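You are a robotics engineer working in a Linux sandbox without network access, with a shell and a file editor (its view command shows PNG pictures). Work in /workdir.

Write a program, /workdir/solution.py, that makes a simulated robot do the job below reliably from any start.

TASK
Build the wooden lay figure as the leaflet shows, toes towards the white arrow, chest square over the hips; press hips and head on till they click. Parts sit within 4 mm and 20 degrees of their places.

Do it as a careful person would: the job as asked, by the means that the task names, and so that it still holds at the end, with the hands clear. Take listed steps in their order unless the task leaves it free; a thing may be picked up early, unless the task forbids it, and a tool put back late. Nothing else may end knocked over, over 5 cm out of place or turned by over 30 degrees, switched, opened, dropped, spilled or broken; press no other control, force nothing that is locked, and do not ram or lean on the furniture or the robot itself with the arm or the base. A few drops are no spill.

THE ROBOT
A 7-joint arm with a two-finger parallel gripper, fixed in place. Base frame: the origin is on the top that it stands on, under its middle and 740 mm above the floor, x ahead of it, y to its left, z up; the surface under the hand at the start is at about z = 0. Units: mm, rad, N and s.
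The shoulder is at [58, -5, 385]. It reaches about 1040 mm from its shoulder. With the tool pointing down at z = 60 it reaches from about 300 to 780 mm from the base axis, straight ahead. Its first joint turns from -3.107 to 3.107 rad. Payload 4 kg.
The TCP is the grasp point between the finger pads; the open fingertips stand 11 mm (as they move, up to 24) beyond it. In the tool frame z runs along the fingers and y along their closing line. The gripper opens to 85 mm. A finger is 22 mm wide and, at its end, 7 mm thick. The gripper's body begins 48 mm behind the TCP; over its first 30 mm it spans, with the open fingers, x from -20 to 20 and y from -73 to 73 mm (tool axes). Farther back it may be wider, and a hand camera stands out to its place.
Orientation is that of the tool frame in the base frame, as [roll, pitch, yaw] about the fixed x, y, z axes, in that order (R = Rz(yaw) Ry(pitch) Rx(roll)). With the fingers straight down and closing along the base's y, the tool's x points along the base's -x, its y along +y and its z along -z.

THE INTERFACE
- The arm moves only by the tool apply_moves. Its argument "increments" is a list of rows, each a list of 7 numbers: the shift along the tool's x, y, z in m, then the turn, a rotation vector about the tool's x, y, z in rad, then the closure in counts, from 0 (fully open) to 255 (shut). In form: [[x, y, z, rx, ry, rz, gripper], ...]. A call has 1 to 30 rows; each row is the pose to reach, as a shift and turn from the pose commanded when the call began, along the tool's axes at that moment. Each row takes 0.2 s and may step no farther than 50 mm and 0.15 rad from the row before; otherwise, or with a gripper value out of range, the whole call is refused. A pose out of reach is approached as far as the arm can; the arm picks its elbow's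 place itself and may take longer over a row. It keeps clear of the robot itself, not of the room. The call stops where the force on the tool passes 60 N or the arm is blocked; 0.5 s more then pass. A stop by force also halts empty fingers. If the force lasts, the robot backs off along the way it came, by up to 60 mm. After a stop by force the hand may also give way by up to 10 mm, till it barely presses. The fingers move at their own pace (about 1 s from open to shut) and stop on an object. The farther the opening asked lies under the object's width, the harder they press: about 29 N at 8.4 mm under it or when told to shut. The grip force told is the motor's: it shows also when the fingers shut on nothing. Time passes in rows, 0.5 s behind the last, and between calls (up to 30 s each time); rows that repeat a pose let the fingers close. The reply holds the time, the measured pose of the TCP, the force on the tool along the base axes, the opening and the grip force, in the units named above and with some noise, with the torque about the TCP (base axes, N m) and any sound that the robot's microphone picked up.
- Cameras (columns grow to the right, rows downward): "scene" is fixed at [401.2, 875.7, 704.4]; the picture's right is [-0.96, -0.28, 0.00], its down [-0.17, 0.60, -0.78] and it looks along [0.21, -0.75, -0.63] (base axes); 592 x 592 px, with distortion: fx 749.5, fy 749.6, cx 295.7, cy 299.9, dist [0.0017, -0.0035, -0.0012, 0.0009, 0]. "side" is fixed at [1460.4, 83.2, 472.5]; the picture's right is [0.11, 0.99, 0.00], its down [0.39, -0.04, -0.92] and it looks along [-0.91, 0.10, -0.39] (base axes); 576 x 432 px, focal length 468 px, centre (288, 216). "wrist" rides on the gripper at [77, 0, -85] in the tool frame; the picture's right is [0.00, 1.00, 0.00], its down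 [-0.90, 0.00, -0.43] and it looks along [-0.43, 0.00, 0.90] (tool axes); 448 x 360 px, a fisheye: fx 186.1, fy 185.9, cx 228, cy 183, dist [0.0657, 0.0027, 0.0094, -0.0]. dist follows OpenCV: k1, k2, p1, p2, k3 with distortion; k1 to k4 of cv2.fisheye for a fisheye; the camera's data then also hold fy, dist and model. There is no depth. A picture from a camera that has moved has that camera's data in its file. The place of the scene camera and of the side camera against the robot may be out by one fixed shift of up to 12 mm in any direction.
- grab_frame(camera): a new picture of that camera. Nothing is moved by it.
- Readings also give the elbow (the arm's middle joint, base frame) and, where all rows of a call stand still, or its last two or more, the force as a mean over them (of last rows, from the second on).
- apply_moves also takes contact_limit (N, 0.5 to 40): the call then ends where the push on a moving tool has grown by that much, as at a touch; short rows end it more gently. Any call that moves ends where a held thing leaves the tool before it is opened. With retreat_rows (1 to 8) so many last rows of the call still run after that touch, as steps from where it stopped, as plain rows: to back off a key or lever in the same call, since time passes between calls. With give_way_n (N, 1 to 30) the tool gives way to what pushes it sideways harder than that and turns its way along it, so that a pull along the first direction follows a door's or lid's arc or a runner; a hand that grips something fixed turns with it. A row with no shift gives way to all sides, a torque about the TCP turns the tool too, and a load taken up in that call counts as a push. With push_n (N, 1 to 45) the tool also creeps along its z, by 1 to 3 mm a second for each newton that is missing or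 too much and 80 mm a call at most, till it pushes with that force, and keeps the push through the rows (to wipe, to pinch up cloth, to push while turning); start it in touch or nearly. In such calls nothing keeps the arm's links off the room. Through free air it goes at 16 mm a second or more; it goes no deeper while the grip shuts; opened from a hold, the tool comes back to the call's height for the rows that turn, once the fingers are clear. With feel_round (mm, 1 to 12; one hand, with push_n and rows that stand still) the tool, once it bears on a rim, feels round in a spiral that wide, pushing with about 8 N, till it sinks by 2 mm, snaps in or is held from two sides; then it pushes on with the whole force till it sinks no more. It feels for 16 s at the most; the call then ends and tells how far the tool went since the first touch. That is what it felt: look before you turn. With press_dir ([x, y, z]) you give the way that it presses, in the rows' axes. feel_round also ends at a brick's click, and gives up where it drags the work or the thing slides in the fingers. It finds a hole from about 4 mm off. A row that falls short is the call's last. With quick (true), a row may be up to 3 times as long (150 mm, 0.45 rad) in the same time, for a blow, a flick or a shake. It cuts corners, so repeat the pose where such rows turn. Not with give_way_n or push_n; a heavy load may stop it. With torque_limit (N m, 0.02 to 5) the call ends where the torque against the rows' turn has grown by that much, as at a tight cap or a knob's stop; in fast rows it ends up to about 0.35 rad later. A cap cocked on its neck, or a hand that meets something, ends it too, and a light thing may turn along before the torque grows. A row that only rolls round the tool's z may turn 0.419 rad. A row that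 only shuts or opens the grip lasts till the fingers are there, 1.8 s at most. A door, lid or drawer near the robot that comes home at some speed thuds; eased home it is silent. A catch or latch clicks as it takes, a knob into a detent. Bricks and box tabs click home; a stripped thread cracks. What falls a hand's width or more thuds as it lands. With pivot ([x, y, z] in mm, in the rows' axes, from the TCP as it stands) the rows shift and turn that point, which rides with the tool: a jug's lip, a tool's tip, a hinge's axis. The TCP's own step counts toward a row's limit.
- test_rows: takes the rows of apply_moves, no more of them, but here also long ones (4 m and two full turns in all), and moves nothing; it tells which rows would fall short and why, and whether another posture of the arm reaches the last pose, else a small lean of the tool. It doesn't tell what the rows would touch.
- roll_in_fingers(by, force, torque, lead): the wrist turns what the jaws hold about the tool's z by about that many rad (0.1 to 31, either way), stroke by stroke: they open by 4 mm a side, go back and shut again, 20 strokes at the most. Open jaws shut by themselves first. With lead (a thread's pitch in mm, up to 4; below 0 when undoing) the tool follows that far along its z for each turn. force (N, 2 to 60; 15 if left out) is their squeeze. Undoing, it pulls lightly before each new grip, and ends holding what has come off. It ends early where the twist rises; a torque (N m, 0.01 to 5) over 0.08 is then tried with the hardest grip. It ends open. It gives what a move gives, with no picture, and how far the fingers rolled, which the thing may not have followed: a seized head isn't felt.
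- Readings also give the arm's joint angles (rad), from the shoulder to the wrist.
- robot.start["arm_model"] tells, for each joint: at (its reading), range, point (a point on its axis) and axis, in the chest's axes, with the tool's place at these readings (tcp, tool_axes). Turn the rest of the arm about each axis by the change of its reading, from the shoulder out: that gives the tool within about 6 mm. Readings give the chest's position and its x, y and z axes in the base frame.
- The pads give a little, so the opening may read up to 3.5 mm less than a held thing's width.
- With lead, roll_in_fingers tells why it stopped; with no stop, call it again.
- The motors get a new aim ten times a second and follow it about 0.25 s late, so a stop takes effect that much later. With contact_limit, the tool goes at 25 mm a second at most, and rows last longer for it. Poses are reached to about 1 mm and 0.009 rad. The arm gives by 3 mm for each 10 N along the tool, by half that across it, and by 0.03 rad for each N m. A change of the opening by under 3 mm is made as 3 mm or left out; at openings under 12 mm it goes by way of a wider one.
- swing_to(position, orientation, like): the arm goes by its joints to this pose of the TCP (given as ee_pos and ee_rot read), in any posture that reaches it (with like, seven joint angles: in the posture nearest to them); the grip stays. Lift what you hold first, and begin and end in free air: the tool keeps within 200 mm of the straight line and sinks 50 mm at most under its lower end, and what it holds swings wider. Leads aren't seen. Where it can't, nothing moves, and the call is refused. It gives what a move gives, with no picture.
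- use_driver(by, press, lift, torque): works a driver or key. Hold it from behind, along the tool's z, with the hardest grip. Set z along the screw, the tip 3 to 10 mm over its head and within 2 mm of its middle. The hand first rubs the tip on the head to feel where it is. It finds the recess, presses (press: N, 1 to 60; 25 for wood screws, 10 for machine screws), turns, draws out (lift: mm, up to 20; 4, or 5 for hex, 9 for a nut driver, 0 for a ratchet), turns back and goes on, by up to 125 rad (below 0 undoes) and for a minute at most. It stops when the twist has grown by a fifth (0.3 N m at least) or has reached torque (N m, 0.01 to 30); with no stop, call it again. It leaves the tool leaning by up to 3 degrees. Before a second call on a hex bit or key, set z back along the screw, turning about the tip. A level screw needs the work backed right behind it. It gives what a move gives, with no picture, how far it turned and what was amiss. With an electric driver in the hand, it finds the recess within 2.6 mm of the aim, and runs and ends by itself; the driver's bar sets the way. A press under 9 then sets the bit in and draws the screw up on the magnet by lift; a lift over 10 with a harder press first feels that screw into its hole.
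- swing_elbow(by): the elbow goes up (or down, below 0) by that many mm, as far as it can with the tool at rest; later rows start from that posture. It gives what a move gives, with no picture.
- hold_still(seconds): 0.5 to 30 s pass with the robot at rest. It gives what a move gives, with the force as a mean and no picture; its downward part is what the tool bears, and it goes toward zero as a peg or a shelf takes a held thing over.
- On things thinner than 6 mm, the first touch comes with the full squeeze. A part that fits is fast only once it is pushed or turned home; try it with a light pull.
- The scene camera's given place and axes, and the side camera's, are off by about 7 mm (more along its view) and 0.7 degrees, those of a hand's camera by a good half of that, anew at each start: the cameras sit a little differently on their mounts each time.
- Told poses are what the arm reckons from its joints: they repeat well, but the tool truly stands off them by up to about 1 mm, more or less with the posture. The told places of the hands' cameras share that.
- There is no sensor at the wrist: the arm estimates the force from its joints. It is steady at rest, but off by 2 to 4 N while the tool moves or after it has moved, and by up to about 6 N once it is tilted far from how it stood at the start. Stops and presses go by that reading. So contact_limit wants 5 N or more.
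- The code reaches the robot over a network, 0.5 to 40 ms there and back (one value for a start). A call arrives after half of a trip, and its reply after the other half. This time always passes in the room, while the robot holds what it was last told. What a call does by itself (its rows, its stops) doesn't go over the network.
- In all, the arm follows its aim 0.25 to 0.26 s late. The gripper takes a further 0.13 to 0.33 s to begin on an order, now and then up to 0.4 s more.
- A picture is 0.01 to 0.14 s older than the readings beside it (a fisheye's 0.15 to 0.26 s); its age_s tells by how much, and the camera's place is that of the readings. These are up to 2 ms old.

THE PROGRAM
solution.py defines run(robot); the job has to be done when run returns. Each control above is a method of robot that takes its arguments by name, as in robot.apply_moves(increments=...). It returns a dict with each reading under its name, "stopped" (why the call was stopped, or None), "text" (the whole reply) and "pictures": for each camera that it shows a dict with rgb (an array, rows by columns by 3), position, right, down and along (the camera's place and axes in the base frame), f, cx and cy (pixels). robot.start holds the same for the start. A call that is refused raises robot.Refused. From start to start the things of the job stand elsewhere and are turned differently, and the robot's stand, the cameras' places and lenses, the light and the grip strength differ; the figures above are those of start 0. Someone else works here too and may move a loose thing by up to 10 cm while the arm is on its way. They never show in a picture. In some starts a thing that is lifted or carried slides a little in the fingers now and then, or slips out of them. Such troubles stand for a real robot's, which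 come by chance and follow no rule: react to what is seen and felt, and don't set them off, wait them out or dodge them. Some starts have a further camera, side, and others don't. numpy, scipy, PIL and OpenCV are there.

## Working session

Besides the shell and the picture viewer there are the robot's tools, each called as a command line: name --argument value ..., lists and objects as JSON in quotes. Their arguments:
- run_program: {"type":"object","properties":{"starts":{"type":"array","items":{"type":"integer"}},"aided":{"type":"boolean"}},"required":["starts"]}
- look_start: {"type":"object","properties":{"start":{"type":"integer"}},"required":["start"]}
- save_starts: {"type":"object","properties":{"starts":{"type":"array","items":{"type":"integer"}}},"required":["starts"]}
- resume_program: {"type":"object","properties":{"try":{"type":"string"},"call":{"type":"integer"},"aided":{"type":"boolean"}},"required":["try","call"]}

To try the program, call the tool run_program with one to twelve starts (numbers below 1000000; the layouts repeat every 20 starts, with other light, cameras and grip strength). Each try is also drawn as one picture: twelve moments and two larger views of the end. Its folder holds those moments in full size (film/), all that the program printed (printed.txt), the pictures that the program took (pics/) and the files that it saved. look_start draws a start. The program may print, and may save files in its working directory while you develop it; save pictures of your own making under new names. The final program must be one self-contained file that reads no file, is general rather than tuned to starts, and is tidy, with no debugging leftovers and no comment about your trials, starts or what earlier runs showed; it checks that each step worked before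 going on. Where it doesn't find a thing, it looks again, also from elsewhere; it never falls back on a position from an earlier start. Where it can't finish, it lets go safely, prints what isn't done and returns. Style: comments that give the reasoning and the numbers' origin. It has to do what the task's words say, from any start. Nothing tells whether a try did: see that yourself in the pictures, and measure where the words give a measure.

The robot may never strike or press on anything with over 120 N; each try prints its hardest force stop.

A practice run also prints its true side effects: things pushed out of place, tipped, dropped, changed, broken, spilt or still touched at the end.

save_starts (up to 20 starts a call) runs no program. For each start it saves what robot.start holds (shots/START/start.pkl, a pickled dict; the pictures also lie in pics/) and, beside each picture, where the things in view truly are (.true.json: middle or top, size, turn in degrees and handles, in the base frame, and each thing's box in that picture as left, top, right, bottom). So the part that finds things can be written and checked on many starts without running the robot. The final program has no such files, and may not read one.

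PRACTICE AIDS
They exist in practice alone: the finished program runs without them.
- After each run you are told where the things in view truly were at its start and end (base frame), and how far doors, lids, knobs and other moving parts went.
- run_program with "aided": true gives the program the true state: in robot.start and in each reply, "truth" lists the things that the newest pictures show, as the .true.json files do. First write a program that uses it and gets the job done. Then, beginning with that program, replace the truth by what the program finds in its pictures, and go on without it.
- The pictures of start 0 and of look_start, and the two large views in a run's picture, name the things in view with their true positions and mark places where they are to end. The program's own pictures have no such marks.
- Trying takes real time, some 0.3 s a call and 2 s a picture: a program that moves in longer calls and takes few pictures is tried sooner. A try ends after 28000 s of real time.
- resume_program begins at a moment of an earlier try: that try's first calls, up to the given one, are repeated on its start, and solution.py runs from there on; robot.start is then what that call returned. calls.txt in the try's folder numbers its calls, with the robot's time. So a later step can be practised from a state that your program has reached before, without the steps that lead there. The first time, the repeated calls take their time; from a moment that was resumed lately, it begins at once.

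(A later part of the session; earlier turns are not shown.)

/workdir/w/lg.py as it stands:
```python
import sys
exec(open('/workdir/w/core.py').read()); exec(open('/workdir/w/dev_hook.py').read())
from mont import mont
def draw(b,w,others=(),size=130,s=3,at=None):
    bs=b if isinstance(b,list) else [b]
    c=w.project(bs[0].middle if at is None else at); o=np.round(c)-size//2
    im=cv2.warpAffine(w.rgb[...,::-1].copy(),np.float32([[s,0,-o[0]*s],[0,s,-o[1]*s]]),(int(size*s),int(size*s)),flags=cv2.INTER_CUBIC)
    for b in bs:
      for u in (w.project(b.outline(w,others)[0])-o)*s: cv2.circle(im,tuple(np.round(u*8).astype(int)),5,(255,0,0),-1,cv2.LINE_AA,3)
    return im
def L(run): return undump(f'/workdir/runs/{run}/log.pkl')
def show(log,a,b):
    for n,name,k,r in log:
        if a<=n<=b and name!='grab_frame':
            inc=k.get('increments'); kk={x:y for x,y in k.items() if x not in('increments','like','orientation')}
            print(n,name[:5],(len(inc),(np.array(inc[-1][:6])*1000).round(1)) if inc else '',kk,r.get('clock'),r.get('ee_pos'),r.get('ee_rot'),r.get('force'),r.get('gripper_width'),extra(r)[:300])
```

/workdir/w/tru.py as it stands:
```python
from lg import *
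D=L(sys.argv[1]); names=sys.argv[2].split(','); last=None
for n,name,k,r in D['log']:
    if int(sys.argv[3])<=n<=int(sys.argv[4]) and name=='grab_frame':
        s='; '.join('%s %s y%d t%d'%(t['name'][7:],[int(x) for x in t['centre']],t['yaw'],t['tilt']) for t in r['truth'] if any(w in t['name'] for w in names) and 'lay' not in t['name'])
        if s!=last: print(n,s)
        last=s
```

View /workdir/w/a.png

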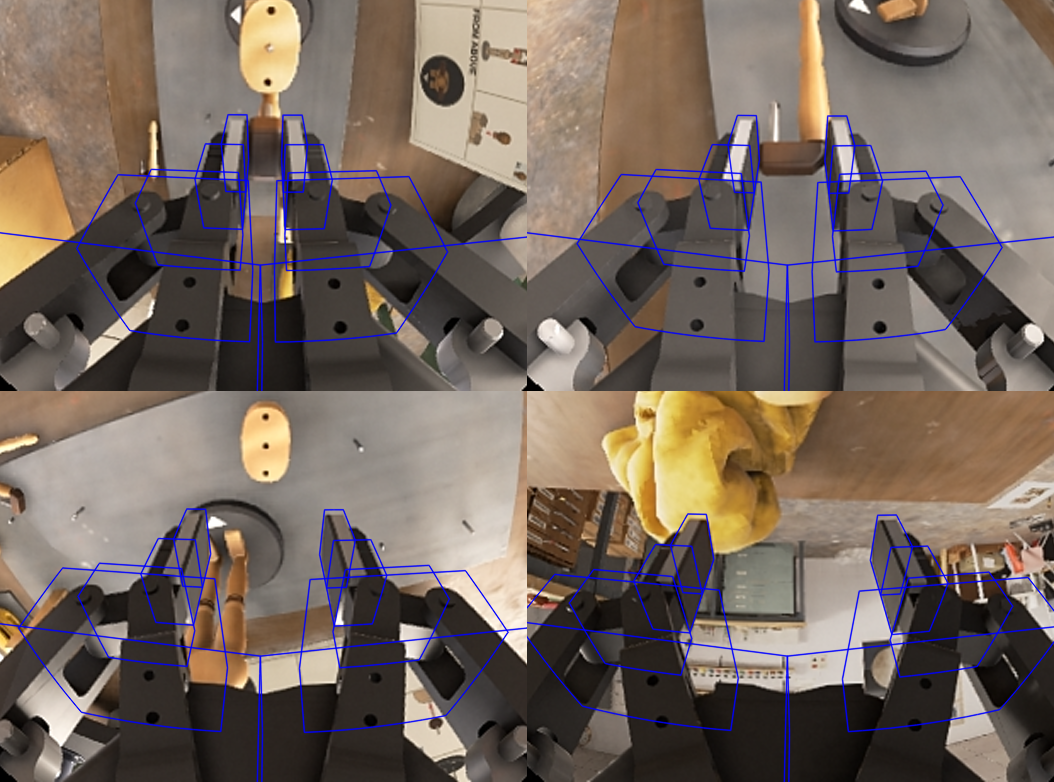

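```bash
cd /workdir/w; awk '$1>=149 && $1<=240' ../runs/014_start27/notes.txt | cut -c1-140; python tru.py 014_start27 thigh,stand 185 240 | cut -c1-200; awk '$1>=787 && $1<=830' ../runs/014_start22/notes.txt | cut -c1-140;  python tru.py 014_start22 head 785 830; python tru.py 014_start22 arm 595 680
```

```text
149  follow 1 0.85 190.0 [ 0.45  1.1  -0.35] [0.   0.01 0.17]
149  seated shin 1 0.95 62.0 [ 0.06 -0.43 -0.  ] [-0.02  0.01 -0.44]
149 PLAN thigh Seat c1.2(0.2 1.0) L4,82 d0 o34-22
166 take thigh 3 0.98 [ 0.64 -0.29 -1.48] [ 0.26 -1.91 -0.54]
168  at False [ 0.82  0.16 -0.36] [0.14 0.06 0.1 ]
170  width 22.1 22.0 38.5 [ 0.72  0.06 -0.46] [0.14 0.06 0.1 ]
173  hold 0.87 58.0 [-0.01 -0.37 -0.65] [ 0.08 -1.29  0.57] 22.1
187  hold 0.93 60.0 [ 0.41 -0.2   1.1 ] [-0.02  1.52  0.01] 22.1
187  follow 3 0.48 17.0 [ 0.22 -0.44 -0.23] [-0.   -0.01 -0.01]
191  probe 0 [0. 0.] True [-0.22 -0.07 -0.94] [-2.0, 0.3, 0.6]
194  probe 1 [-1.5  0. ] False [-0.62  1.33 -4.64] [-3.2, -2.0, 1.2]
195  down stopped in row 5: the force on the tool changed by as much as was asked; the commanded pose now lies on the row's line, as far alo
206  follow 3 0.84 174.0 [-0.51  0.01 -0.12] [-0.   -0.    0.13]
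206   ways [0.97 0.96 0.41 0.4  0.44 0.43 0.33 0.29 0.31 0.29 0.25 0.25 0.23 0.31 0.27 0.31]
206  seated thigh 3 0.96 80.0 [ 0.93 -2.25  3.02] [0.03 0.09 0.  ]
206 MEND thigh [2.43 3.02 0.  ]
206 PLAN c0.0(0.0 0.0) L0,0 d0 o34-22
220  follow 3 0.64 766.0 [ 1.02 -0.58 -3.71] [-0.05 -0.   -0.61]
220  follow 3 0.62 765.0 [ 1.2  -0.69 -4.41] [-0.03  0.01 -1.53]
220 TROUBLE the stand is not where it was
237  follow 4 0.68 1166.0 [ 0.38 -0.54  0.57] [-0.01 -0.01  0.13]
237  follow 4 0.68 1164.0 [-0.01 -0.07  0.09] [-0.    0.    0.09]
237 MEND thigh [2.45 3.02 0.  ]
237 PLAN c0.0(0.0 0.0) L0,0 d0 o34-22
187 thigh [466, 358, 217] y71 t0; thigh [385, 461, 37] y-86 t0; stand [465, 369, 80] y90 t0
190 thigh [465, 358, 181] y71 t1; thigh [385, 461, 37] y-86 t0; stand [465, 369, 80] y90 t0
200 thigh [466, 357, 115] y65 t0; thigh [385, 461, 37] y-86 t0; stand [466, 369, 80] y90 t0
787  follow 3 0.85 955.0 [-0.01 -0.18 -0.17] [-0.02 -0.01  0.45]
787   ways [0.84 0.74 0.68 0.35 0.49 0.84 0.8  0.77 0.38 0.29 0.63 0.51 0.55 0.35 0.32 0.61 0.48 0.52 0.35 0.37 0.5  0.4  0.44 0.3  0.37]
787  seated arm 3 0.84 239.0 [1.41 0.12 0.02] [-0.5   0.05 -1.49]
787 PLAN head Place c3.3(2.3 0.2) L43,44 d0 o56-44
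797 take head 1 0.75 [-0.76 -7.72  0.79] [ -2.67  -3.51 -16.96]
797 TROUBLE the head does not lie as was thought
797 PLAN head Place c3.5(2.6 0.3) L45,49 d0 o54-42
808 take head 2 0.8 [-0.07  4.19 -2.2 ] [1.14 5.28 9.39]
810  at False [  5.45 -16.63  14.58] [-0.05 -0.69 -1.02]
810  width 53.3 41.87 0.1 [  5.45 -16.63  14.58] [-0.05 -0.69 -1.02]
812 TROUBLE the fingers did not get hold of the head
812 PLAN head Place c2.8(1.9 0.2) L44,44 d0 o56-44
820 take head 2 0.79 [-0.21  1.71 -1.14] [0.61 3.32 4.68]
822  at False [-0.79  0.14  0.31] [-0.32 -0.   -0.12]
824  width 43.9 43.78 24.0 [-0.69 -0.36  0.61] [ 0.08  0.08 -0.09]
827  hold 0.83 76.0 [-0.12  1.64 -0.02] [-0.3  -0.11  0.14] 43.9
787 head [502, 679, 21] y-36 t76
827 head [501, 679, 61] y-36 t77
607 arm [653, 567, 6] y176 t89; arm [463, 341, 196] y-91 t2
637 arm [653, 567, 6] y176 t89; arm [463, 341, 196] y-93 t2
667 arm [653, 567, 6] y176 t89; arm [464, 341, 196] y-93 t2
```

```bash
cd /workdir/w; python tru.py 014_start39 arm,chest,stand 520 894 | sed 's/stand/st/; s/chest/ch/' | awk 'NR<8 || NR>12' | cut -c1-150; python tru.py 014_start1 arm,chest 540 1033 | cut -c1-150 | awk 'NR<4 || NR%4==0'
```

```text
523 ch [562, 96, 212] y135 t0; arm [542, 117, 196] y135 t2; arm [543, 370, 6] y-142 t89; st [562, 96, 80] y135 t0
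547 ch [562, 96, 212] y134 t0; arm [541, 117, 258] y136 t2; arm [543, 370, 6] y-142 t89; st [562, 96, 80] y135 t0
551 ch [562, 96, 212] y134 t0; arm [541, 117, 298] y136 t2; arm [543, 370, 6] y-142 t89; st [562, 96, 80] y135 t0
557 ch [562, 96, 212] y134 t0; arm [540, 118, 258] y135 t2; arm [543, 370, 6] y-142 t89; st [562, 96, 80] y135 t0
560 ch [562, 96, 212] y134 t0; arm [541, 119, 223] y135 t1; arm [543, 370, 6] y-142 t89; st [562, 96, 80] y135 t0
567 ch [562, 96, 212] y134 t0; arm [542, 117, 196] y134 t2; arm [543, 370, 6] y-142 t89; st [562, 96, 80] y135 t0
591 ch [562, 96, 212] y131 t0; arm [541, 118, 258] y135 t2; arm [543, 370, 6] y-142 t89; st [562, 96, 80] y135 t0
647 ch [562, 96, 212] y132 t0; arm [581, 74, 196] y-47 t2; arm [541, 118, 256] y129 t2; st [562, 96, 80] y135 t0
650 ch [562, 96, 212] y132 t0; arm [581, 74, 196] y-47 t2; arm [541, 119, 221] y130 t1; st [562, 96, 80] y135 t0
657 ch [562, 96, 212] y133 t0; arm [582, 75, 196] y-46 t2; arm [542, 118, 196] y132 t2; st [562, 96, 80] y135 t0
761 ch [562, 96, 212] y135 t0; arm [581, 74, 196] y-59 t2; arm [543, 118, 196] y121 t2; st [562, 96, 80] y135 t0
833 ch [563, 96, 212] y134 t0; arm [582, 73, 196] y-60 t2; arm [545, 118, 196] y119 t2; st [563, 96, 80] y135 t0
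888 ch [563, 96, 212] y135 t0; arm [582, 73, 196] y-63 t2; arm [544, 118, 196] y121 t2; st [563, 96, 80] y135 t0
541 chest [466, 370, 212] y-91 t1; arm [604, 633, 15] y60 t89; arm [466, 342, 209] y-95 t6
553 chest [466, 370, 212] y-91 t1; arm [604, 633, 15] y60 t89; arm [465, 342, 209] y-96 t6
559 chest [466, 370, 212] y-91 t0; arm [604, 633, 15] y60 t89; arm [463, 341, 196] y-109 t2
```

```bash
cd /workdir; ls; wc -l src/*.py w/*.py; ls bak runs 2>/dev/null | tail -50
```

```text
__pycache__
bak
pics
runs
shots
solution.py
src
start0
w
    92 src/a_head.py
   111 src/b_kin.py
   196 src/d_shape.py
   276 src/e_view.py
    73 src/f_room.py
   213 src/g_drive.py
   104 src/h_find.py
   197 src/i_parts.py
   290 src/j_plan.py
    96 src/k_survey.py
   103 src/l_figure.py
   372 src/m_job.py
    68 w/ba0.py
  2123 w/core.py
    20 w/det.py
    51 w/dev_hook.py
    20 w/exp1.py
    16 w/exp2.py
    74 w/explore2.py
    10 w/explore3.py
    20 w/geo.py
    10 w/ld.py
    16 w/lg.py
    11 w/mont.py
    36 w/pl.py
    32 w/rect.py
    78 w/shp.py
    21 w/shp1.py
    76 w/shp2.py
    17 w/sm.py
    13 w/t1.py
    26 w/t2.py
     8 w/tr.py
     7 w/tru.py
    18 w/viz.py
  4894 total
bak:
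src_012
src_a

runs:
002_start14
003_start14
004_start14
005_start0
005_start1
006_start22
006_start24
006_start27
006_start30
006_start32
006_start39
007_start39
008_start39
009_start30
009_start39
010_start30
011_start30
011_start39
012_start30
013_start30
014_start0
014_start1
014_start22
014_start27
014_start30
014_start39
```

```bash
cd /workdir; cat src/a_head.py src/b_kin.py src/d_shape.py
```

```text
import functools
import re
from dataclasses import dataclass

import cv2
import numpy as np
from numpy.linalg import inv
from scipy import ndimage
from scipy.spatial import ConvexHull, cKDTree
from scipy.spatial.transform import Rotation

X, Y, Z = np.eye(3)


# --------------------------------------------------------------------------
# Poses are 4 x 4 matrices, in mm and rad.
# --------------------------------------------------------------------------

def unit(v):
    v = np.asarray(v, float)
    return v / np.maximum(np.linalg.norm(v, axis=-1, keepdims=True), 1e-12)


def frame(rotation=None, position=(0, 0, 0)):
    T = np.eye(4)
    if rotation is not None:
        T[:3, :3] = rotation
    T[:3, 3] = position
    return T


def shift(v):
    return frame(None, v)


def turn(rotvec, about=(0, 0, 0)):
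    R = cv2.Rodrigues(np.asarray(rotvec, float))[0]
    return frame(R, np.asarray(about, float) - R @ about)


def axes(y, z, position=(0, 0, 0)):
    """The frame with this z axis whose y axis comes nearest to y."""
    z = unit(z)
    x = unit(np.cross(y, z))
    return frame(np.column_stack([x, np.cross(z, x), z]), position)


def apply(T, points):
    return np.asarray(points, float) @ T[:3, :3].T + T[:3, 3]


def rotvec(T):
    return Rotation.from_matrix(T[..., :3, :3]).as_rotvec()


def angle(a, b):
    return np.arccos(np.clip(np.sum(unit(a) * unit(b), axis=-1), -1, 1))


def heading(yaw):
    return np.array([np.cos(yaw), np.sin(yaw), 0.0])


def between(A, B, share):
    """The pose that lies this share of the straight way from A to B."""
    D = inv(A) @ B
    return A @ shift(share * D[:3, 3]) @ turn(share * rotvec(D))


def grid(*ranges):
    return np.stack(np.meshgrid(*ranges, indexing="ij"), -1).reshape(-1, len(ranges)).astype(float)


def span(low, high, step):
    return np.linspace(low, high, max(2, int(np.ceil((high - low) / step)) + 1))


def box_points(low, high, step):
    """Points on the faces of an upright box."""
    points = grid(*[span(a, b, step) for a, b in zip(low, high)])
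    return points[(np.isclose(points, low) | np.isclose(points, high)).any(1)]


def thin(points, step):
    """One of the points from each cube of this size."""
    return points[np.unique(np.round(points / step) @ [1, 4096, 4096 ** 2], return_index=True)[1]]


class Trouble(Exception):
    """A step did not work out; the message says which."""


# --------------------------------------------------------------------------
# The arm: its joints, and the room that it and the hand take up
# --------------------------------------------------------------------------

class Kinematics:
    """Forward and inverse kinematics from robot.start["arm_model"], for many postures at once."""

    def __init__(self, start):
        model = start["arm_model"]
        chest = frame(np.array(start["chest axes"], float).T, start["chest position"])
        self.at = np.array(model["at"], float)
        self.low, self.high = np.array(model["range"], float).T
        self.points = apply(chest, model["point"])
        self.axes = unit(np.array(model["axis"], float) @ chest[:3, :3].T)
        self.cross = np.array([np.cross(np.eye(3), a) for a in self.axes])
        tool = Rotation.from_matrix(np.array(model["tool_axes"], float).T).as_matrix()
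        self.tool = chest @ frame(tool, model["tcp"])
        self.upper = np.linalg.norm(self.points[3] - self.points[1])
        self.fore = np.linalg.norm(self.points[5] - self.points[3])
        self.wrist = np.linalg.norm(self.tool[:3, 3] - self.points[5])

    def forward(self, q):
        """Tool poses, joint points and joint axes."""
        d = np.atleast_2d(q) - self.at
        R, t = np.tile(np.eye(3), (len(d), 1, 1)), np.zeros((len(d), 3))
        points, along = np.zeros((2, len(d), 7, 3))
        for i, K in enumerate(self.cross):
            points[:, i], along[:, i] = R @ self.points[i] + t, R @ self.axes[i]
            R = R @ (np.eye(3) + np.sin(d[:, i, None, None]) * K + (1 - np.cos(d[:, i, None, None])) * (K @ K))
            t = points[:, i] - R @ self.points[i]
        T = np.tile(np.eye(4), (len(d), 1, 1))
        T[:, :3, :3], T[:, :3, 3] = R @ self.tool[:3, :3], R @ self.tool[:3, 3] + t
        return T, points, along

    def solve(self, goals, q, steps=12, margin=0.08):
        """Damped least squares from the postures q; gives the postures, and which of them arrived."""
        q = np.array(np.atleast_2d(q), float)
        goals = np.broadcast_to(goals, (len(q), 4, 4))
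        lever = 200.0  # mm that count as much as one rad
        for step in range(steps + 1):
            T, points, along = self.forward(q)
            miss = np.hstack([goals[:, :3, 3] - T[:, :3, 3],
                              lever * rotvec(goals[:, :3, :3] @ T[:, :3, :3].transpose(0, 2, 1))])
            arrived = np.linalg.norm(miss, axis=1) < 1.0
            if step == steps or arrived.all():
                return q, arrived
            J = np.concatenate([np.cross(along, T[:, None, :3, 3] - points), lever * along], 2)
            move = (J @ np.linalg.solve(J.transpose(0, 2, 1) @ J + 100 * np.eye(6), miss[..., None]))[..., 0]
            move /= np.maximum(1, np.abs(move).max(1, keepdims=True) / 0.4)
            q = np.clip(q + move, self.low + margin, self.high - margin)

    def postures(self, goal):
        """Elbow-up postures for a tool pose: five leans of the elbow, the wrist folded either way."""
        reach = goal[:3, 3] - self.wrist * goal[:3, 2] - self.points[1]
        fold = (reach @ reach - self.upper ** 2 - self.fore ** 2) / (2 * self.upper * self.fore)
        if abs(fold) > 0.995:
            return np.zeros((0, 7))
        bend, bearing = np.arccos(fold), np.arctan2(reach[1], reach[0])
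        lift = angle(reach, Z) - np.arctan2(self.fore * np.sin(bend), self.upper + self.fore * fold)
        seeds = np.array([[bearing + 0.6 * lean * np.sin(bend), max(lift, 0.1), lean, bend, 0, 0, 0]
                          for lean in (0, -0.5, 0.5, -1.1, 1.1)])
        # The last three joints are z-y-z angles of the tool against the stretched-out wrist.
        rest = self.forward(seeds)[0][:, :3, :3].transpose(0, 2, 1) @ goal[:3, :3]
        b = np.arccos(np.clip(rest[:, 2, 2], -1, 1))
        a, c = np.arctan2(rest[:, 1, 2], rest[:, 0, 2]), np.arctan2(rest[:, 2, 1], -rest[:, 2, 0])
        seeds = np.vstack([seeds, seeds])
        seeds[:, 4:] = np.vstack([np.column_stack([-a, -b, -c]), np.column_stack([np.pi - a, b, np.pi - c])])
        seeds = (seeds + np.pi) % (2 * np.pi) - np.pi
        q, arrived = self.solve(goal, np.clip(seeds, self.low + 0.1, self.high - 0.1))
        return q[arrived]

    def strain(self, q):
        """How awkward postures are: near a joint's end, the elbow stretched or leaning, the wrist folded backwards."""
        room = np.minimum(q - self.low, self.high - q)
        ends = (np.maximum(0, 1 - room / [0.5, 0.3, 0.5, 0.55, 0.6, 0.3, 0.6]) ** 2).sum(-1)
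        return 2 * ends + 0.25 * np.abs(q[..., 2]) + 0.4 * np.abs(q[..., 4]) * (q[..., 5] < 0)


def finger_tip(width):
    """How far the fingertips stand beyond the TCP: they swing on 57 mm links, from 11 (open) to 24 mm."""
    return np.sqrt(57.15 ** 2 - (width / 2 - 4.9) ** 2) - 32.8


@functools.lru_cache(maxsize=None)
def hand_boxes(width):
    """The hand at this opening, as boxes (low and high corner) in the tool frame."""
    h, tip = width / 2, finger_tip(width)
    half = [([-11, h, tip - 20], [11, h + 7.5, tip]),
            ([-11, h, tip - 38], [11, h + 13, tip - 20]),
            ([-14, h, tip - 52], [14, h + 26, tip - 38]),
            ([-20, 0, -105], [20, max(h + 31, 60), -48]),
            ([-20, 0.5 * h, -48], [20, h + 31, tip - 48])]
    mirrored = [([a[0], -b[1], a[2]], [b[0], -a[1], b[2]]) for a, b in half]
    body = [([-41, -41, -175], [41, 41, -74]),  # the gripper's housing and the wrist
            ([-60, -20, -112], [-35, 20, -64]),  # a box opposite the camera
            ([35, -17, -120], [100, 17, -80]),  # the camera on its bracket
            ([35, -47, -185], [80, 47, -135])]  # the arm's own camera housing
    return np.array(half + mirrored + body, float)


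def box_gap(points, boxes):
    """Distance of each point from the nearest box, negative inside."""
    out = np.abs(points[..., None, :] - boxes.mean(1)) - (boxes[:, 1] - boxes[:, 0]) / 2
    return (np.linalg.norm(np.maximum(out, 0), axis=-1) + np.minimum(out.max(-1), 0)).min(-1)


def segment_gap(points, a, b):
    along = np.clip((points - a) @ (b - a) / ((b - a) @ (b - a)), 0, 1)
    return np.linalg.norm(points - a - along[:, None] * (b - a), axis=1)


# --------------------------------------------------------------------------
# Shapes of the things
# --------------------------------------------------------------------------

WOODS = ("light", "dark")


class Loft:
    """A solid through cross-sections along its own z axis.

    Each section is (z, half-width in x[, half-width in y[, middle in y]]); power 2 makes it
    an ellipse, a high power a rectangle.
    """

    def __init__(self, colour, sections, power=2.0, place=np.eye(4), sides=32):
        self.colour, self.power, self.place = colour, power, place
        self.sections = np.array([(list(s) + [s[1], 0][len(s) - 2:]) for s in sections], float)
        ends = self.sections[[0, -1]] * [1, 0.001, 0.001, 1]
        z, rx, ry, middle = np.vstack([ends[0], self.sections, ends[1]]).T[..., None]
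        t = np.arange(sides) * 2 * np.pi / sides
        size = (np.abs(np.cos(t)) ** power + np.abs(np.sin(t)) ** power) ** (1 / power)
        mesh = np.stack([rx * np.cos(t) / size, ry * np.sin(t) / size + middle, z + 0 * t], -1)
        self.mesh = mesh = apply(place, mesh)
        self.middle = (mesh.min((0, 1)) + mesh.max((0, 1))) / 2
        self.radius = np.linalg.norm(mesh - self.middle, axis=2).max()
        onward = np.roll(mesh, -1, 1)
        self.normals = unit(np.cross(onward[1:] - mesh[:-1], mesh[1:] - onward[:-1]))
        self.middles = (mesh[1:] + onward[:-1]) / 2
        # Every edge of the mesh, with the two faces that meet in it.
        index = np.arange(mesh.shape[0] * sides).reshape(-1, sides)
        self.edges = np.vstack([
            np.stack([index[1:-1], np.roll(index[1:-1], -1, 1), index[:-2], index[1:-1]], -1).reshape(-1, 4),
            np.stack([index[:-1], index[1:], np.roll(index[:-1], 1, 1), index[:-1]], -1).reshape(-1, 4)])

    def inside(self, points):
        x, y, z = np.moveaxis(apply(inv(self.place), points), -1, 0)
        heights = self.sections[:, 0]
        rx, ry, middle = (np.interp(z, heights, column) for column in self.sections.T[1:])
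        hit = (z > heights[0]) & (z < heights[-1]) & (np.abs(x) < rx) & (np.abs(y - middle) < ry)
        hit[hit] = np.abs(x / rx)[hit] ** self.power + np.abs((y - middle) / ry)[hit] ** self.power < 1
        return hit

    def hides(self, eye, points, colours):
        """Whether the solid stands before the points; or behind those of its own wood, where no edge shows."""
        rays = unit(points - eye)
        nearest = rays @ (self.middle - eye)
        close = np.linalg.norm(eye + nearest[:, None] * rays - self.middle, axis=1) < self.radius
        hit = np.zeros(len(points), bool)
        if close.any():
            same = np.logical_and(self.colour in WOODS, np.asarray(colours) == self.colour)
            farthest = np.where(same, np.inf, np.linalg.norm(points - eye, axis=1) - 1.5)[close, None]
            depth = nearest[close, None] + span(-self.radius, self.radius, max(2.5, self.radius / 30))
            hit[close] = (self.inside(eye + depth[..., None] * rays[close, None]) & (depth > 0) & (depth < farthest)).any(1)
        return hit

    def outline(self, eye, step):
        """Points of the outline as seen from eye, about step rad apart, with their outward normals."""
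        normals, corners = self.normals.reshape(-1, 3), self.mesh.reshape(-1, 3)
        facing = np.sum(normals * (eye - self.middles.reshape(-1, 3)), 1) > 0
        a, b, left, right = self.edges[facing[self.edges[:, 2]] != facing[self.edges[:, 3]]].T
        length = np.concatenate([[0], np.cumsum(angle(corners[a] - eye, corners[b] - eye))])
        along = np.interp(np.arange(step / 2, length[-1], step), length, np.arange(len(length)))
        i = along.astype(int)
        edge = corners[b[i]] - corners[a[i]]
        points = corners[a[i]] + (along - i)[:, None] * edge
        out = unit(np.cross(edge, points - eye))
        return points, out * np.sign(np.sum(out * (normals[left[i]] + normals[right[i]]), 1))[:, None]

    def surface(self, step):
        """Points all over the solid, about step mm apart."""
        mesh = self.mesh
        for axis in (0, 1):
            mesh = np.moveaxis(np.concatenate([mesh, mesh[:, :1]], 1) if axis else mesh, axis, 0)
            mesh = np.concatenate([np.linspace(a, b, int(np.linalg.norm(b - a, axis=-1).max() / step * 2) + 2)
                                   for a, b in zip(mesh, mesh[1:])])
        return thin(mesh.reshape(-1, 3), step)


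class Shape:
    """A rigid thing made of lofts; holes are (mouth, outward direction), marks are flat painted lofts."""

    def __init__(self, lofts, holes=(), marks=(), step=2.0):
        self.lofts, self.holes, self.marks = lofts, holes, marks
        self.points = np.vstack([loft.surface(step) for loft in lofts])
        corners = np.vstack([loft.mesh.reshape(-1, 3) for loft in lofts])
        self.hull = corners[ConvexHull(corners).vertices]
        self.middle = (corners.min(0) + corners.max(0)) / 2
        self.half = corners.max(0) - self.middle
        self.radius = np.linalg.norm(corners - self.middle, axis=1).max()
        if any(loft.colour in WOODS for loft in lofts):
            # Probes lie just inside and just outside the wood; the core is its thickest place.
            cells = self.middle + grid(*[np.arange(-half - 7, half + 7, 1.5) for half in self.half])
            solid = np.any([loft.inside(cells) for loft in lofts if loft.colour in WOODS], 0)
            depth = cKDTree(np.vstack([loft.surface(step) for loft in lofts if loft.colour in WOODS])).query(cells)[0]
            self.core = cells[np.argmax(depth * solid)]
            self.probes = [np.random.default_rng(0).permutation(cells[keep])[:70]
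                           for keep in (solid & (depth > 1.5) & (depth < 5), ~solid & (depth > 3) & (depth < 7))]

    def inside(self, points):
        return np.any([loft.inside(points) for loft in self.lofts], 0)

    def hides(self, eye, points, colours):
        return np.any([loft.hides(eye, points, colours) for loft in self.lofts], 0)


def block(colour, low, high):
    half, middle = np.subtract(high, low) / 2, np.add(high, low) / 2
    return Loft(colour, [(-half[2], *half[:2]), (half[2], *half[:2])], 200, shift(middle), sides=8)


def rod(low, high, x=0.0, y=0.0):
    return Loft("steel", [(low, 1.2), (low + 1, 1.8), (high - 1, 1.8), (high, 1.2)], place=shift([x, y, 0]), sides=12)


# All sizes were measured on calibrated close-ups. A part's frame is the one that it has in the
# standing figure: z up along its bore or pin, the toes towards -y, the origin where it seats.
BORE = 2.4                          # radius of the holes
LEG_X, SHOULDER_X = 12.4, 21.0      # from the figure's middle to a leg rod and to a shoulder hole
BOARD_TOP, DISC_TOP, ROD_TOP = 9.0, 25.0, 150.0
DISC_RADIUS = 50.0                  # of the disc's flat top
BOARD_HALF = np.array([320.0, 135.0])
FORWARD, OUTWARD = axes(Z, -Y), axes(Z, X)
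SHAPES = {
    "shin": Shape([Loft("light", [(0, 7.2), (6, 7.4), (17.3, 6.2), (33.7, 8.3), (41, 9.1), (62, 7.2)]),
                   Loft("light", [(7, 7.5, 5.9, 5.9), (29.5, 7.2, 2.4, 2.4)], 10, FORWARD)],
                  [(62 * Z, Z), (0 * Z, -Z)]),
    "thigh": Shape([Loft("dark", [(0, 5.8), (5, 7.7)]),
                    Loft("light", [(5, 7.7), (9.4, 8), (22, 9.1), (39.5, 11), (49.8, 10.4), (56, 7.9)])],
                   [(56 * Z, Z)]),
    "hips": Shape([Loft("light", [(0, 23.1, 14.1), (4.5, 26.1, 15.7), (14.8, 25.8, 15.1), (27.7, 18.7, 10.7)], 2.7),
                   rod(27, 102)], [(x * X, -Z) for x in (-LEG_X, LEG_X)]),
    "ball": Shape([Loft("dark", [(0, 8.7), (4.2, 12.1), (8, 13), (11.8, 12.1), (16, 8.7)])],
                  [(16 * Z, Z), (0 * Z, -Z)]),
    "chest": Shape([Loft("light", [(0, 18.3, 10.8), (13.3, 22.8, 13.8), (33.5, 28.4, 17.3), (50, 28.4, 17.2)], 2.6)],
                   [(x * X + 50 * Z, Z) for x in (-SHOULDER_X, 0, SHOULDER_X)] + [(0 * Z, -Z)]),
    "arm": Shape([Loft("light", [(-93.8, 2.6), (-88.2, 5.5), (-79.4, 5.6), (-73.5, 4.2), (-52.5, 6.2), (-46.3, 5.4),
                                 (-12.6, 7.3), (0, 6)], place=shift(17.3 * X)),
                  Loft("dark", [(-5.5, 4.7, 4.7, 5.7), (-4, 5.7, 5.7, 5.7), (15.6, 5.7, 5.7, 5.7), (21.5, 4.7, 3.4, 3.4)],
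                       6, OUTWARD),
                  rod(-22, 0.5)]),
    "head": Shape([Loft("light", [(0, 5.8), (7.8, 6.1), (9.7, 7.7), (15.4, 11.7), (26.7, 14.1), (34.1, 13.3),
                                  (39.9, 9.6), (43, 4.2)])], [(0 * Z, -Z)]),
    # The stand, the board and the leaflet have their origins on the table.
    "stand": Shape([Loft("black", [(BOARD_TOP, 55), (21.2, 55), (DISC_TOP, DISC_RADIUS)], sides=96),
                    rod(DISC_TOP - 1, ROD_TOP, -LEG_X), rod(DISC_TOP - 1, ROD_TOP, LEG_X)],
                   marks=[Loft("white", [(35.3, 12.8, 0.15), (48.5, 0.1, 0.15)], 200, shift(DISC_TOP * Z) @ FORWARD, 8)],
                   step=2.5),
    "board": Shape([block("grey", [*-BOARD_HALF, BOARD_TOP - 1], [*BOARD_HALF, BOARD_TOP])], step=50),
    # On the board: a T-shaped holder and the pins on which the parts may be kept.
    "holder": Shape([block("light", [240, 41, BOARD_TOP], [260, 59, 87]), block("light", [220, 40, 87], [280, 60, 109])],
                    step=4),
    "pins": Shape([rod(BOARD_TOP, BOARD_TOP + height, x, y) for x, y, height in
                   [(-250, 60, 22), (-140, -60, 22), (150, 70, 22), (140, -60, 22),
                    (-140 - LEG_X, 60, 8), (-140 + LEG_X, 60, 8), (250, -70, 8)]]),
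    # A wedge; its origin is the middle of its front edge.
    "leaflet": Shape([Loft("white", [(0, 210, 96, 96), (265, 210, 2, 141)], 200, sides=8)], step=12),
}
PARTS = {"shin": 2, "thigh": 2, "hips": 1, "ball": 1, "chest": 1, "arm": 2, "head": 1}
ROUND = ("thigh", "ball", "head")  # turned on a lathe: alike all round
# Hips and chest have no front or back, and the ball has no top.
TWINS = {"hips": [np.eye(4), turn(np.pi * Z)], "chest": [np.eye(4), turn(np.pi * Z)],
         "ball": [np.eye(4), turn(np.pi * X, 8 * Z)]}
# The directions in a part that can point down when it is at rest.
RESTS = {"shin": [(0, 0, -1), (1, 0, -0.03), (-1, 0, -0.03)], "thigh": [(0, 0, -1), (0, -1, -0.09), (0, 0, 1)],
         "hips": [(0, 1, 0.15), (0, 0, -1)], "ball": [(0, 0, -1), (0, -1, 0)],
         "chest": [(0, 0, -1), (0, 1, -0.17), (0, 0, 1)], "arm": [(0, 1, -0.02), (0, -1, -0.02)],
         "head": [(0, -1, -0.25), (0, 0, -1)]}


def mouth(kind):
    """The point of a part that goes in first: the tip of an arm's pin, or the lower end of a bore."""
    return -22 * Z if kind == "arm" else 0 * Z


def alike(kind):
    """The turns that leave a part looking the same; round ones in steps of 15 degrees."""
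    spins = [turn(Z * yaw) for yaw in np.arange(24) * np.pi / 12] if kind in ROUND else [np.eye(4)]
    return [spin @ twin for spin in spins for twin in TWINS.get(kind, [np.eye(4)])]


def nearest_alike(kind, pose, model):
    """Of the poses that put a part just where this pose does, the one most like the model."""
    poses = [pose @ twin for twin in TWINS.get(kind, [np.eye(4)])]
    if kind in ROUND:
        poses = [axes(model[:3, 1], T[:3, 2], T[:3, 3]) for T in poses]
    return max(poses, key=lambda T: np.sum(T[:3, :3] * model[:3, :3]))


def rest_poses(kind):
    """The ways in which a part may rest on a level top at z = 0, its middle over the origin."""
    shape, poses = SHAPES[kind], []
    for down in RESTS[kind]:
        pose = axes(Y if down[1] == 0 else X, -np.array(down, float)).T
        corners, middle = apply(pose, shape.hull), apply(pose, shape.middle)
        poses.append(shift([-middle[0], -middle[1], -corners[:, 2].min()]) @ pose)
    return poses
```

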